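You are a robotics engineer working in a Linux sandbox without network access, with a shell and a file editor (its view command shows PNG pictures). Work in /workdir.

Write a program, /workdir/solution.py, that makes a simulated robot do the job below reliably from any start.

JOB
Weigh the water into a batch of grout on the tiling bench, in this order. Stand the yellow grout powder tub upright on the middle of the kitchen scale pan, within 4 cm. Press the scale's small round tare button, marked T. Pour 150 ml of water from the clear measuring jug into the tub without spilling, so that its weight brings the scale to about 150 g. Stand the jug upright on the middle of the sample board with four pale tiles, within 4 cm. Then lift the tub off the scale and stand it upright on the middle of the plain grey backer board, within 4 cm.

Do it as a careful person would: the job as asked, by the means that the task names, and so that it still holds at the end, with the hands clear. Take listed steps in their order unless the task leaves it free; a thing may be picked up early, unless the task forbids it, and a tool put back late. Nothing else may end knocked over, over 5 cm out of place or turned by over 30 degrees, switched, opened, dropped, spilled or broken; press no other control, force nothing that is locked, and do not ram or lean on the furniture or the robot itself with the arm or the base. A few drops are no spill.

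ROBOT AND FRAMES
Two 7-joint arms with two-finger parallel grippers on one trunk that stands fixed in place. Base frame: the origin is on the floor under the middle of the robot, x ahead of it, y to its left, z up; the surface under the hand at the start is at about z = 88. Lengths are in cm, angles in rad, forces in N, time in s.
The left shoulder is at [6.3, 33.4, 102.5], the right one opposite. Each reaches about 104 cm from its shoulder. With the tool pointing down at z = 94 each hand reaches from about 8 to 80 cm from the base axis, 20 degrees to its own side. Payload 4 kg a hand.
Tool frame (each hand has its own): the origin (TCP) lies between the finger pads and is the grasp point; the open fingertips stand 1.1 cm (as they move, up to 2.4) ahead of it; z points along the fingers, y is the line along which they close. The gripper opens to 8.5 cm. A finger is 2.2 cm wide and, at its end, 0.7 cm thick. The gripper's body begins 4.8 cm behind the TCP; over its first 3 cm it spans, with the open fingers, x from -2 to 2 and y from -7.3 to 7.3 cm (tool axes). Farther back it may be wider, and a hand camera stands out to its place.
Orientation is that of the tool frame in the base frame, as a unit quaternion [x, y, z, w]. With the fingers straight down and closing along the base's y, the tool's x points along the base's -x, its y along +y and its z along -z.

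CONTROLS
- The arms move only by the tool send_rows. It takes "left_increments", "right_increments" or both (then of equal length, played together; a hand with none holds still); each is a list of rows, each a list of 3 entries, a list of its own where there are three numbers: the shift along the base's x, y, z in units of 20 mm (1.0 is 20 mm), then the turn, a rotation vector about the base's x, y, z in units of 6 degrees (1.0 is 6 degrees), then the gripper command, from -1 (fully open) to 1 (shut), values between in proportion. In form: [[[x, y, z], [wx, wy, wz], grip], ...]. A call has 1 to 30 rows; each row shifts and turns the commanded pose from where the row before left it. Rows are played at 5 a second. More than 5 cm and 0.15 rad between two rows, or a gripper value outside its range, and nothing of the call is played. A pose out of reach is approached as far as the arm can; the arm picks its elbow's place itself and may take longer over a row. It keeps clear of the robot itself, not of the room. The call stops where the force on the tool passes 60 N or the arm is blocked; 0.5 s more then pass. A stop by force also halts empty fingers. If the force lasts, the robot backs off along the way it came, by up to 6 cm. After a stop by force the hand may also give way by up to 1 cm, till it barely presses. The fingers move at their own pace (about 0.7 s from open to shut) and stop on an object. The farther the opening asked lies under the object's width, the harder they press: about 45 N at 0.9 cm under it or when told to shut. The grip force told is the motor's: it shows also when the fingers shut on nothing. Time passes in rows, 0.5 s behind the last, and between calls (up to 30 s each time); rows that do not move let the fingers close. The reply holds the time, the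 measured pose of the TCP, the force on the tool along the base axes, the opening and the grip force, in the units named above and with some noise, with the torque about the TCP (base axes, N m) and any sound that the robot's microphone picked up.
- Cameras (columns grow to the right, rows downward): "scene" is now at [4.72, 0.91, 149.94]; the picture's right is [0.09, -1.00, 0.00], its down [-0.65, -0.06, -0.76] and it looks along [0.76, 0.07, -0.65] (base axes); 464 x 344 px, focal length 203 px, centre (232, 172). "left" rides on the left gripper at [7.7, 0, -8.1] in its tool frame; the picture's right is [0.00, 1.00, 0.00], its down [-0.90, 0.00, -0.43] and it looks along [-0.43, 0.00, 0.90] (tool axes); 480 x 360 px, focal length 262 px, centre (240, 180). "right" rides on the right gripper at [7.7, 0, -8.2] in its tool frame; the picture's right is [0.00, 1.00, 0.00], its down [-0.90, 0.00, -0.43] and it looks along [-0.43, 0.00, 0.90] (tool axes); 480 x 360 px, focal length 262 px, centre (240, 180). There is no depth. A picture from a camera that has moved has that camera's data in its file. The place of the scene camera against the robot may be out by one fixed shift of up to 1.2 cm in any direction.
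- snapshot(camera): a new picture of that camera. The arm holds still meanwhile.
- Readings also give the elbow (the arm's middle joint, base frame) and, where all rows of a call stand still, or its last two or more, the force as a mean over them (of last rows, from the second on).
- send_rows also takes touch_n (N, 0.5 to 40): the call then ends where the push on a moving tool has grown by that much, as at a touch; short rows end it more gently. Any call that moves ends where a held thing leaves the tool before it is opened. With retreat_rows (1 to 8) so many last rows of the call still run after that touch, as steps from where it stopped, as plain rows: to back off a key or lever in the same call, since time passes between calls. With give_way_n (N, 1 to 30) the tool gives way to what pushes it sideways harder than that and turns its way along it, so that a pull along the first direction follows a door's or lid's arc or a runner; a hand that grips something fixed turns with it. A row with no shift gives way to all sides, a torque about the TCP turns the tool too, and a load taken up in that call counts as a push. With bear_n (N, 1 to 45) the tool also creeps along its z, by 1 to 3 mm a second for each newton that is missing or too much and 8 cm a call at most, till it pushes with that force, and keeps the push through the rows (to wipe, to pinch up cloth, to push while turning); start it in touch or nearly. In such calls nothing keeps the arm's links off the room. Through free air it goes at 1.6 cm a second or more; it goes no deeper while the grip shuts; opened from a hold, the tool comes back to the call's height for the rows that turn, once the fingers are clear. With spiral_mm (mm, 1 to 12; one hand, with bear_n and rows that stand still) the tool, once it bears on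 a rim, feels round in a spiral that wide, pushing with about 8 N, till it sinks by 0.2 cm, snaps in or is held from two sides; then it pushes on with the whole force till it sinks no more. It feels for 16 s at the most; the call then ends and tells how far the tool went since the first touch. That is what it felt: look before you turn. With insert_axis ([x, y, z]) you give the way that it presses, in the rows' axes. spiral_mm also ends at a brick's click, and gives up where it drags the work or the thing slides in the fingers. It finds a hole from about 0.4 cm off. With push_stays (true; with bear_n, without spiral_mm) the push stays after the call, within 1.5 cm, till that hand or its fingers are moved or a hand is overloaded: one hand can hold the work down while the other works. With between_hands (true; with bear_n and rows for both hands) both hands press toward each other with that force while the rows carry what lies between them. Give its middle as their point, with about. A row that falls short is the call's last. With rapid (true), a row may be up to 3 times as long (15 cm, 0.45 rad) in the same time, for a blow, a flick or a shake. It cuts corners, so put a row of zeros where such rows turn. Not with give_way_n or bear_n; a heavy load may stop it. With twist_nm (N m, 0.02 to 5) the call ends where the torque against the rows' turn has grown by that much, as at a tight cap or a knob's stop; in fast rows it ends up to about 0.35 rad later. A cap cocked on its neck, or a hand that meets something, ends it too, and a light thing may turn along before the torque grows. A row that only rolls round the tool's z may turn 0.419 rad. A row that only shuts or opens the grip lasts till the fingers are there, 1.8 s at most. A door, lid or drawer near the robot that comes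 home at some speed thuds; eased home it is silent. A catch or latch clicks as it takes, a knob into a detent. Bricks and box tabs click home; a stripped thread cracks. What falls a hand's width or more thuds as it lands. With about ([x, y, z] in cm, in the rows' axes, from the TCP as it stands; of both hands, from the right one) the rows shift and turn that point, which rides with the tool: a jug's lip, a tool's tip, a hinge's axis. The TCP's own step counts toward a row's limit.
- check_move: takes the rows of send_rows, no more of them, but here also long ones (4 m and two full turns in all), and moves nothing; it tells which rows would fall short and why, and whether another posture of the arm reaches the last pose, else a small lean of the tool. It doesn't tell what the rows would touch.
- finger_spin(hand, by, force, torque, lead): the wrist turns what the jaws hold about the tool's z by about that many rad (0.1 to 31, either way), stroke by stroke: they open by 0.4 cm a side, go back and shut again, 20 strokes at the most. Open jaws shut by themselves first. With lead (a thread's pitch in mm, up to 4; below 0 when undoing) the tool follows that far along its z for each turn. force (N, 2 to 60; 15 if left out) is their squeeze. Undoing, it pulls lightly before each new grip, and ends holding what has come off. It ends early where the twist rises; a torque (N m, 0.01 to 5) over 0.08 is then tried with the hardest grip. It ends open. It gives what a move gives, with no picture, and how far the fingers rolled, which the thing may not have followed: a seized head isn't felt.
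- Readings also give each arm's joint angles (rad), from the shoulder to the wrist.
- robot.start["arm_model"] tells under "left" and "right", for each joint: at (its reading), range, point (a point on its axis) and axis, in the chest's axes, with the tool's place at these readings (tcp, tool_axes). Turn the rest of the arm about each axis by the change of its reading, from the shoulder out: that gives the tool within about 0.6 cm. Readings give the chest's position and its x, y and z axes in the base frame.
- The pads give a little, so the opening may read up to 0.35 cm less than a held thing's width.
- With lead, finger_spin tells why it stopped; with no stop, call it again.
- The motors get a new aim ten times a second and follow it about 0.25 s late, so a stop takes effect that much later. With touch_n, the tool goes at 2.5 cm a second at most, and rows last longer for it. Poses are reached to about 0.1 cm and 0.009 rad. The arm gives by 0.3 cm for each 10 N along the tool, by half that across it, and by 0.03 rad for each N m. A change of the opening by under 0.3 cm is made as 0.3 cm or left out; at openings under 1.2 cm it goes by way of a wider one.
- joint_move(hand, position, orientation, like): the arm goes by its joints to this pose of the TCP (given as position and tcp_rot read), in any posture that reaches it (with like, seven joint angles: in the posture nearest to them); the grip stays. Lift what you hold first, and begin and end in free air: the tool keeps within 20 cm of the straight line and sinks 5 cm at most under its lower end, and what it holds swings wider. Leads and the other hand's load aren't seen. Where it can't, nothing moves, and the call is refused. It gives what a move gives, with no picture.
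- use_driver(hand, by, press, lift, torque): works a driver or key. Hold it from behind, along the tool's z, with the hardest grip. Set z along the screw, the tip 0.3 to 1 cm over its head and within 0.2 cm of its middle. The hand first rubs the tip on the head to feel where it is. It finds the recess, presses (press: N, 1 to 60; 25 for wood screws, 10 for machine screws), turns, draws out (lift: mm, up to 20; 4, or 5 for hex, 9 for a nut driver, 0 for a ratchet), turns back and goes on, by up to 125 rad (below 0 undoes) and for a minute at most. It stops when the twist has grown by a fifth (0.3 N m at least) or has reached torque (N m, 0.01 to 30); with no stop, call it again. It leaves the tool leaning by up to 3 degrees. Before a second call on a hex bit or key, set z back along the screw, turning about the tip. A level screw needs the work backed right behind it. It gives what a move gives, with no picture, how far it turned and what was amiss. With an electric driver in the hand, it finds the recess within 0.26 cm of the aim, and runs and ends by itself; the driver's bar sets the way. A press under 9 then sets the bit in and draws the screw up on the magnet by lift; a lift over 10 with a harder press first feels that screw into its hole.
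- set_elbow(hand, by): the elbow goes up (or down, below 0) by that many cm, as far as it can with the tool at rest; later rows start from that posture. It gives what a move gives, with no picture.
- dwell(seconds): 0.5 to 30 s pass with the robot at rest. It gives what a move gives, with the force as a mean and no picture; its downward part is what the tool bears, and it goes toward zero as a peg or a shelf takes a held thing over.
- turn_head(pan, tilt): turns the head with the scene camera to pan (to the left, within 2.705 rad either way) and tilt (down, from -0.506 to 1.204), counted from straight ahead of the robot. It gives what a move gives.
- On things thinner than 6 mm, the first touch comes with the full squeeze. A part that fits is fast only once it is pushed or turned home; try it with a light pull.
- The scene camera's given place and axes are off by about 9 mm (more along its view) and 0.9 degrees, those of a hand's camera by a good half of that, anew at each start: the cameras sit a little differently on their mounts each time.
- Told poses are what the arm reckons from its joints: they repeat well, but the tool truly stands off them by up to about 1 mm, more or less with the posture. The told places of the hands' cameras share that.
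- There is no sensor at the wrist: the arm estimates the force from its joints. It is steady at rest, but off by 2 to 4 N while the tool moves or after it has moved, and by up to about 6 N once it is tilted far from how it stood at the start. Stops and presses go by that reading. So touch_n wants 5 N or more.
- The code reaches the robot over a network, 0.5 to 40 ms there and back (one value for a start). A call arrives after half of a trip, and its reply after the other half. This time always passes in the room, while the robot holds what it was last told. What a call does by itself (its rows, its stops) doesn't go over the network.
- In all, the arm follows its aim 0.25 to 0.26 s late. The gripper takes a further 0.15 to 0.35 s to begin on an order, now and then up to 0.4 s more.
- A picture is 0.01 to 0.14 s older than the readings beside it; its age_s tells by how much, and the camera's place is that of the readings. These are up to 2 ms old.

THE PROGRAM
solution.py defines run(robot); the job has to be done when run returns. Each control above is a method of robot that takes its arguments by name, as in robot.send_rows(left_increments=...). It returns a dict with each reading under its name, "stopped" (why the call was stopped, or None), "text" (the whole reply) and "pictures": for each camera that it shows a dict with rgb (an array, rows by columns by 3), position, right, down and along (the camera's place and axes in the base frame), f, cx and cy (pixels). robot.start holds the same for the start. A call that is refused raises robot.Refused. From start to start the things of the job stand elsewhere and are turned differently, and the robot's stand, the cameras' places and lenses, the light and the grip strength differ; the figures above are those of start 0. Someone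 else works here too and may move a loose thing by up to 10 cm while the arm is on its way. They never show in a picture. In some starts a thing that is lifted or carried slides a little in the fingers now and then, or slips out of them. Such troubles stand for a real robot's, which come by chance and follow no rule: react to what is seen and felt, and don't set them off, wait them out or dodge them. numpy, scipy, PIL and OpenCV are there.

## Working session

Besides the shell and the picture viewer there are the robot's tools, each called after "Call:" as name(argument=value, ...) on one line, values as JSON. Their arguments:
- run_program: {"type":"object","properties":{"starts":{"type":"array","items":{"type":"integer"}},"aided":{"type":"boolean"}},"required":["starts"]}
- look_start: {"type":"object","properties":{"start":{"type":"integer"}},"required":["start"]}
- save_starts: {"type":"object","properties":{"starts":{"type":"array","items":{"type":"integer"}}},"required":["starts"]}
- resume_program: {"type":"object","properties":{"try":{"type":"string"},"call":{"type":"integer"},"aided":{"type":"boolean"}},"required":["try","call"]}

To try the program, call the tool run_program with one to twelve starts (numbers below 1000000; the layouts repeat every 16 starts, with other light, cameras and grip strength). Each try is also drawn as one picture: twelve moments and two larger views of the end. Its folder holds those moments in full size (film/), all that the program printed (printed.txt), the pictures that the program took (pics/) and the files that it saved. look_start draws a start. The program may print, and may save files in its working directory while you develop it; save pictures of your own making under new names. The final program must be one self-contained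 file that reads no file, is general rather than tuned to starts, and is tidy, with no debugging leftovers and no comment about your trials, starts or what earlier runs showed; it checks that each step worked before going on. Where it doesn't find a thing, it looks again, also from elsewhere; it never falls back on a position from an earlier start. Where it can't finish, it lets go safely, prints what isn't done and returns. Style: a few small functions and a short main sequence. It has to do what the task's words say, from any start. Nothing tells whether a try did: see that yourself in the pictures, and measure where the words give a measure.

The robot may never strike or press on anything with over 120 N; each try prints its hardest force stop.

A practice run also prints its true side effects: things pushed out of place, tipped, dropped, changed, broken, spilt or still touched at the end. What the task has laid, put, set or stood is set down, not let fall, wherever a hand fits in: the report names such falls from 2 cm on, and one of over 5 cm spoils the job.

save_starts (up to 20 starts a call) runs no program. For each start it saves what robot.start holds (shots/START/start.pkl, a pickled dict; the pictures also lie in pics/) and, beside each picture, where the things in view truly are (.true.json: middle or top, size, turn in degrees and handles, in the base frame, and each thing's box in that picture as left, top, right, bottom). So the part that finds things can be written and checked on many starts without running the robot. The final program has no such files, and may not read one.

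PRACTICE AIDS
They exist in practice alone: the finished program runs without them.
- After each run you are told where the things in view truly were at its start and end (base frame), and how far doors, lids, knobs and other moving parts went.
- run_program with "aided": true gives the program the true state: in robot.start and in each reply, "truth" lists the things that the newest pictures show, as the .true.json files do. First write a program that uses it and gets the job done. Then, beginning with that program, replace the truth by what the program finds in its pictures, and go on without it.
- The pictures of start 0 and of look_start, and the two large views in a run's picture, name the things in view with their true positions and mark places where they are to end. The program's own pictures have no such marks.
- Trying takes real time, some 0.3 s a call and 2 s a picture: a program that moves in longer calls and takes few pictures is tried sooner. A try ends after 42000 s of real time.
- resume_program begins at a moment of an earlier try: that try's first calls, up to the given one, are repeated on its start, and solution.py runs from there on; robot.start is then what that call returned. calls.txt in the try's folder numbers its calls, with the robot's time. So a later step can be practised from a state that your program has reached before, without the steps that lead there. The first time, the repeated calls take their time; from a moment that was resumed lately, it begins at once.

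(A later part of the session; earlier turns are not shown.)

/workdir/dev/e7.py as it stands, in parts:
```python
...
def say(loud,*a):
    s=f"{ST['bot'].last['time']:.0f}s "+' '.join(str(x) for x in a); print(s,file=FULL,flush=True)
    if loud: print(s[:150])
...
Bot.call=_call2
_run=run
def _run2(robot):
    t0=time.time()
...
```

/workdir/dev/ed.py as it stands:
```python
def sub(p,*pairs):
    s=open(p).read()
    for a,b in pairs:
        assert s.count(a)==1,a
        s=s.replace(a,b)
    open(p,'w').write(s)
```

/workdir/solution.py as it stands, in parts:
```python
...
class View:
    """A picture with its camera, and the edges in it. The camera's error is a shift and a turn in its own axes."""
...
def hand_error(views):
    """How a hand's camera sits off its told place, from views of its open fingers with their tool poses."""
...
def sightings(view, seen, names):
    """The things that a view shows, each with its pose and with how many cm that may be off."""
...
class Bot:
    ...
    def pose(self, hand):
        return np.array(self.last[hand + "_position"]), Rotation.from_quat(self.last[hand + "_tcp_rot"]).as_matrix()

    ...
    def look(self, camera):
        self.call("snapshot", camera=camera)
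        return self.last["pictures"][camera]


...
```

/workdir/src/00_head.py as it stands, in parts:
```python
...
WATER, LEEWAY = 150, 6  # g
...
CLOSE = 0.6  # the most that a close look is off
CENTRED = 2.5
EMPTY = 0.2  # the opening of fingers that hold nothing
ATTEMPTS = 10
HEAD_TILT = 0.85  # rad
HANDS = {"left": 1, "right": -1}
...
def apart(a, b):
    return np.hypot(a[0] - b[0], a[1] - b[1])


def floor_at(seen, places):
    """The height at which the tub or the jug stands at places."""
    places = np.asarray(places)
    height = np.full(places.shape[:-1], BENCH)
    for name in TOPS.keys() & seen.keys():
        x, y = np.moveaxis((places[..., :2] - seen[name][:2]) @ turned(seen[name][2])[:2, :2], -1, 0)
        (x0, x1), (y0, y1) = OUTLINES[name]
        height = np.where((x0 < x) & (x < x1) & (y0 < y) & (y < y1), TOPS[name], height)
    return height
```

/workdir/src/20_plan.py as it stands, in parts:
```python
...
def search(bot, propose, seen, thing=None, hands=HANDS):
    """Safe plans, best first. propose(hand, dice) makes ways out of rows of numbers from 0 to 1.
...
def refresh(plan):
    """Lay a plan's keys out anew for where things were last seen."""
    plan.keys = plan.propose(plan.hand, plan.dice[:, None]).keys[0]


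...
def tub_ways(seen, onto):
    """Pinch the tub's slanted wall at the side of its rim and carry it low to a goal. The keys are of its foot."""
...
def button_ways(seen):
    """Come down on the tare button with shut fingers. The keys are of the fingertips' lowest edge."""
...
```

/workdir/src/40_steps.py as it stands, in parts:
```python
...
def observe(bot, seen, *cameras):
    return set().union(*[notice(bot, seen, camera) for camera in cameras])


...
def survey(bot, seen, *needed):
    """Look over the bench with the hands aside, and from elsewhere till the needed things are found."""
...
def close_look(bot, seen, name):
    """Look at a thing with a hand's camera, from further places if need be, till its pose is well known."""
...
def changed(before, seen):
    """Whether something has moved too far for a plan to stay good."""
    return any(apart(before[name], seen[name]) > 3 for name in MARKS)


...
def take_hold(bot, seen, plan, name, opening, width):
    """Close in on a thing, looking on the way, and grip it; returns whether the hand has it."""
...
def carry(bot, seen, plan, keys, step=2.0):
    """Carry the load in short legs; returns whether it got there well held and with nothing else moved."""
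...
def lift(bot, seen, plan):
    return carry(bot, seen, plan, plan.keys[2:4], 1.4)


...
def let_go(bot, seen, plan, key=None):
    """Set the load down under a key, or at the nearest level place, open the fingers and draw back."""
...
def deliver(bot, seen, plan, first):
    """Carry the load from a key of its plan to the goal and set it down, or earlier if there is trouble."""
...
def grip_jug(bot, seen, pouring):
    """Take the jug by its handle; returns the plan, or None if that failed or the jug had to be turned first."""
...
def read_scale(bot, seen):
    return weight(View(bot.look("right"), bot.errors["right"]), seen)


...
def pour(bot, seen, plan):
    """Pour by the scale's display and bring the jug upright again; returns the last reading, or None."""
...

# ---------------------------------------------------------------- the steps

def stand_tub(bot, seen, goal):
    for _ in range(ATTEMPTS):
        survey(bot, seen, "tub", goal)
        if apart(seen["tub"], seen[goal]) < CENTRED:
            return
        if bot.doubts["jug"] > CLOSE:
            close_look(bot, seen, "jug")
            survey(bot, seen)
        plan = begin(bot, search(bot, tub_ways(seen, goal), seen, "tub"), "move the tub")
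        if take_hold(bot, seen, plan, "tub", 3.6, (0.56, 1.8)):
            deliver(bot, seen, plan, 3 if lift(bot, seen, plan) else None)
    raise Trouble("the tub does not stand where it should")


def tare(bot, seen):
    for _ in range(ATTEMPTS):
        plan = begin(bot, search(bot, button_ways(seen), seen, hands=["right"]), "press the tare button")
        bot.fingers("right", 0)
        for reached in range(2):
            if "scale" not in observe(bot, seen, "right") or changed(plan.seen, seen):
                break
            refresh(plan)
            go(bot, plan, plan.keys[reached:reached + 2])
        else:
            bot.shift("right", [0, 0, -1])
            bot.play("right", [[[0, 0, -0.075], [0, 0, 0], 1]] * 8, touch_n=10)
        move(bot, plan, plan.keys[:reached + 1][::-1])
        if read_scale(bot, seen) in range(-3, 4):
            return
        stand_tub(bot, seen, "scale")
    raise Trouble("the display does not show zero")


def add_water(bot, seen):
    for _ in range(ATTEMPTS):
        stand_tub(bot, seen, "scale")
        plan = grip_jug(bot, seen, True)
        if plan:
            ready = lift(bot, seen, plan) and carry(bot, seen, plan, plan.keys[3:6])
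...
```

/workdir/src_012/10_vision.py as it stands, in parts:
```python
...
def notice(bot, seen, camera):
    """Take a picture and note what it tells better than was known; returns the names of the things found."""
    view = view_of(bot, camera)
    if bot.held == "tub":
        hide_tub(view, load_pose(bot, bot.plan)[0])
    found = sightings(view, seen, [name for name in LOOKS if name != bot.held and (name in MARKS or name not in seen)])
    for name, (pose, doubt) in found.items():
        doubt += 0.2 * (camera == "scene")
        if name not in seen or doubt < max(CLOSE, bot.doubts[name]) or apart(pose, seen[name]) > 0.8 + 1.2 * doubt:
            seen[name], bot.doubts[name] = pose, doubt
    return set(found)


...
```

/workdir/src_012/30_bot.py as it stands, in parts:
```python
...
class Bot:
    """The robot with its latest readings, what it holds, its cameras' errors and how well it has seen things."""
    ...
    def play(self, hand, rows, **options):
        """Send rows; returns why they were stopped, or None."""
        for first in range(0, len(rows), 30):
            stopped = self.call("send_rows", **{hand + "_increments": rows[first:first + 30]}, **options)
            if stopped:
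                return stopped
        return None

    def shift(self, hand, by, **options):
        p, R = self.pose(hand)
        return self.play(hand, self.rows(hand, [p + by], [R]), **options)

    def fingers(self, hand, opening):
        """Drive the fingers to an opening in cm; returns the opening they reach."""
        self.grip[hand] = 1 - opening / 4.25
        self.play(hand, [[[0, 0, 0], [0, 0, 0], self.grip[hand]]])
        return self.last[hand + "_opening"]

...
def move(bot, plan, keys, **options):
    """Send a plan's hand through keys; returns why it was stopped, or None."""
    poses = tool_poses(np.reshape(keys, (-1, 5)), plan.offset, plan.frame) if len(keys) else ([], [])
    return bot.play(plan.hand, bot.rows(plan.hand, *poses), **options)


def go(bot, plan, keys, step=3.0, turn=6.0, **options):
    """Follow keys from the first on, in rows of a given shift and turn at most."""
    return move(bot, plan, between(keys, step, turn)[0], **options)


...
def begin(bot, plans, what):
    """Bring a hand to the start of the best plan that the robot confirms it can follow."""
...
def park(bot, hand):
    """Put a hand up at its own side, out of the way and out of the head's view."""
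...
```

View /workdir/dev/m.png

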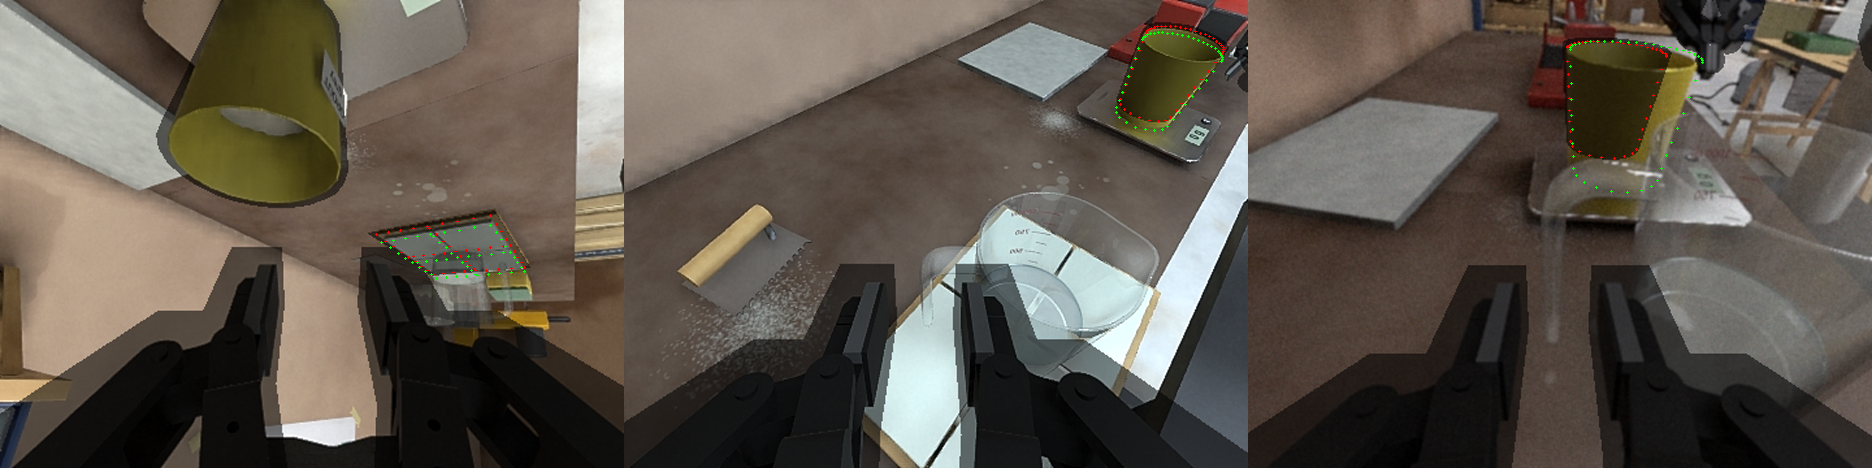

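```bash
cd /workdir && cat > dev/q.py <<'E'
exec(open('dev/ed.py').read())
sub('src/10_vision.py',
('''        doubt += 0.2 * (camera == "scene")
        if name not in seen or doubt < max(CLOSE, bot.doubts[name]) or apart(pose, seen[name]) > 0.8 + 1.2 * doubt:
''','''        doubt += 0.2 * (camera == "scene")
        moved = name not in seen or apart(pose, seen[name]) > 0.8 + 1.2 * doubt and (camera == "scene" or doubt < 1.4)
        if moved or doubt < max(CLOSE, bot.doubts[name]):
'''))
s=open('src/40_steps.py').read(); a=s.index('# ---------------------------------------------------------------- the steps')
s=s[:a]+'''# ---------------------------------------------------------------- the steps
# Each makes one attempt and returns whether its aim is seen to be reached.

def stand_tub(bot, seen, goal):
    survey(bot, seen, "tub", goal)
    if apart(seen["tub"], seen[goal]) < CENTRED:
        return True
    if bot.doubts["jug"] > CLOSE:
        close_look(bot, seen, "jug")
        survey(bot, seen)
    plan = begin(bot, search(bot, tub_ways(seen, goal), seen, "tub"), "move the tub")
    if take_hold(bot, seen, plan, "tub", 3.6, (0.56, 1.8)):
        deliver(bot, seen, plan, 3 if lift(bot, seen, plan) else None)
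    return False


def tare(bot, seen):
    if not stand_tub(bot, seen, "scale"):
        return False
    plan = begin(bot, search(bot, button_ways(seen), seen, hands=["right"]), "press the tare button")
    bot.fingers("right", 0)
    for reached in range(2):
        if "scale" not in observe(bot, seen, "right") or changed(plan.seen, seen):
            break
        refresh(plan)
        go(bot, plan, plan.keys[reached:reached + 2])
    else:
        bot.shift("right", [0, 0, -1])
        bot.play("right", [[[0, 0, -0.075], [0, 0, 0], 1]] * 8, touch_n=10)
    move(bot, plan, plan.keys[:reached + 1][::-1])
    return read_scale(bot, seen) in range(-3, 4)


def add_water(bot, seen):
    plan = stand_tub(bot, seen, "scale") and grip_jug(bot, seen, True)
    if not plan:
        return False
    ready = lift(bot, seen, plan) and carry(bot, seen, plan, plan.keys[3:6])
    grams = pour(bot, seen, plan) if ready else None
    poured = grams is not None and grams > WATER - LEEWAY
    if poured:
        print(f"The scale shows {grams} g" + (", which is too much." if grams > 1.1 * WATER else "."))
    deliver(bot, seen, plan, 9 if poured else None)
    return poured


def stand_jug(bot, seen):
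    survey(bot, seen, "jug", "tiles")
    if apart(seen["jug"], seen["tiles"]) < CENTRED:
        return True
    plan = grip_jug(bot, seen, False)
    if plan:
        deliver(bot, seen, plan, 3 if lift(bot, seen, plan) else None)
    return False


def achieve(bot, seen, step, *goal):
    """Repeat a step till it has worked; returns None, or why it has not."""
    for _ in range(ATTEMPTS):
        why = "it is not seen to be done"
        try:
            if step(bot, seen, *goal):
                return None
        except (Trouble, bot.robot.Refused) as trouble:
            why = str(trouble)
            if bot.held:
                let_go(bot, seen, bot.plan)
    return why


def run(robot):
    bot, seen = Bot(robot), {}
    steps = [("find the things", get_bearings),
             ("stand the tub on the scale", stand_tub, "scale"),
             ("tare the scale", tare),
             ("pour the water", add_water),
             ("stand the jug on the sample board", stand_jug),
             ("stand the tub on the backer board", stand_tub, "backer"),
             ("check that the jug still stands on the sample board", stand_jug)]
    for index, (what, *step) in enumerate(steps):
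        why = achieve(bot, seen, *step)
        if why:
            print(f"Could not {what}: {why}. Not done:", "; ".join(each[0] for each in steps[index:]))
            break
    for hand in HANDS:
        park(bot, hand)
'''
open('src/40_steps.py','w').write(s)
E
python dev/q.py; sed -n 40,60p src/40_steps.py
```

```text
def get_bearings(bot, seen):
    """Find everything, and learn how the cameras sit: the hands' from the fingers, the head's from the hands'."""
    for hand in HANDS:
        views = [(View(bot.robot.start["pictures"][hand], np.zeros(6)), *bot.pose(hand))]
        park(bot, hand)
        bot.errors[hand] = hand_error([*views, (View(bot.look(hand), np.zeros(6)), *bot.pose(hand))])
    bot.call("turn_head", pan=0, tilt=HEAD_TILT)
    survey(bot, seen, *LOOKS)
    for name in ("jug", "scale", "tiles", "tub", "backer"):
        if bot.doubts[name] > CLOSE:
            close_look(bot, seen, name)
            for hand in HANDS:
                park(bot, hand)
            view = view_of(bot, "scene")
            known = {thing: seen[thing] for thing in MARKS if bot.doubts[thing] < CLOSE}
            bot.errors["scene"] = head_error(view, sightings(view, seen, MARKS), known)
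            view.correct(bot.errors["scene"])
            seen.update({thing: pose for thing, (pose, _) in sightings(view, seen, ("cutter", "shelf")).items()})
```

```bash
cd /workdir && cat > dev/q.py <<'E'
exec(open('dev/ed.py').read())
sub('src/40_steps.py',
('''        views = [(View(bot.robot.start["pictures"][hand], np.zeros(6)), *bot.pose(hand))]
        park(bot, hand)
        bot.errors[hand] = hand_error([*views, (View(bot.look(hand), np.zeros(6)), *bot.pose(hand))])
''','''        views = []
        for _ in range(2):
            views.append((View(bot.look(hand), np.zeros(6)), *bot.pose(hand)))
            park(bot, hand)
        bot.errors[hand] = hand_error(views)
'''),
('''sightings(view, seen, ("cutter", "shelf")).items()})
''','''sightings(view, seen, ("cutter", "shelf")).items()})
    return True
'''),
('check that the jug still stands on the sample board','leave the jug on the sample board'))
sub('src/00_head.py',('ATTEMPTS = 10','ATTEMPTS = 12'),('    return height\n\n\n','    return height\n'))
sub('dev/e7.py',("_run=run\n","""_begin=begin
def begin(bot,plans,what):
    try: p=_begin(bot,plans,what)
    except Trouble: say(1,'NO PLAN',what,len(plans)); raise
    if p is not plans[0] or p.safety<1.5: say(1,'plan',what,plans.index(p) if 0 else '',f'safety {p.safety:.1f} best {plans[0].safety:.1f}')
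    return p
_run=run
"""))
E
python dev/q.py; ./build.sh dev/e7.py dev/nopour.py; python -c "import solution"; grep -n "^# -----" -B3 solution.py | head -40
```

```text
80-        (x0, x1), (y0, y1) = OUTLINES[name]
81-        height = np.where((x0 < x) & (x < x1) & (y0 < y) & (y < y1), TOPS[name], height)
82-    return height
83:# ---------------------------------------------------------------- seeing
--
445-    return grams if sureness > 0.7 else None
446-
447-
448:# ---------------------------------------------------------------- planning
--
760-    return propose
761-
762-
763:# ---------------------------------------------------------------- moving
--
873-        bot.play(hand, bot.rows(hand, [p], [R]))
874-
875-
876:# ---------------------------------------------------------------- looking around
--
954-    return any(apart(before[name], seen[name]) > 3 for name in MARKS)
955-
956-
957:# ---------------------------------------------------------------- handling
--
1131-    return grams
1132-
1133-
1134:# ---------------------------------------------------------------- the steps
```

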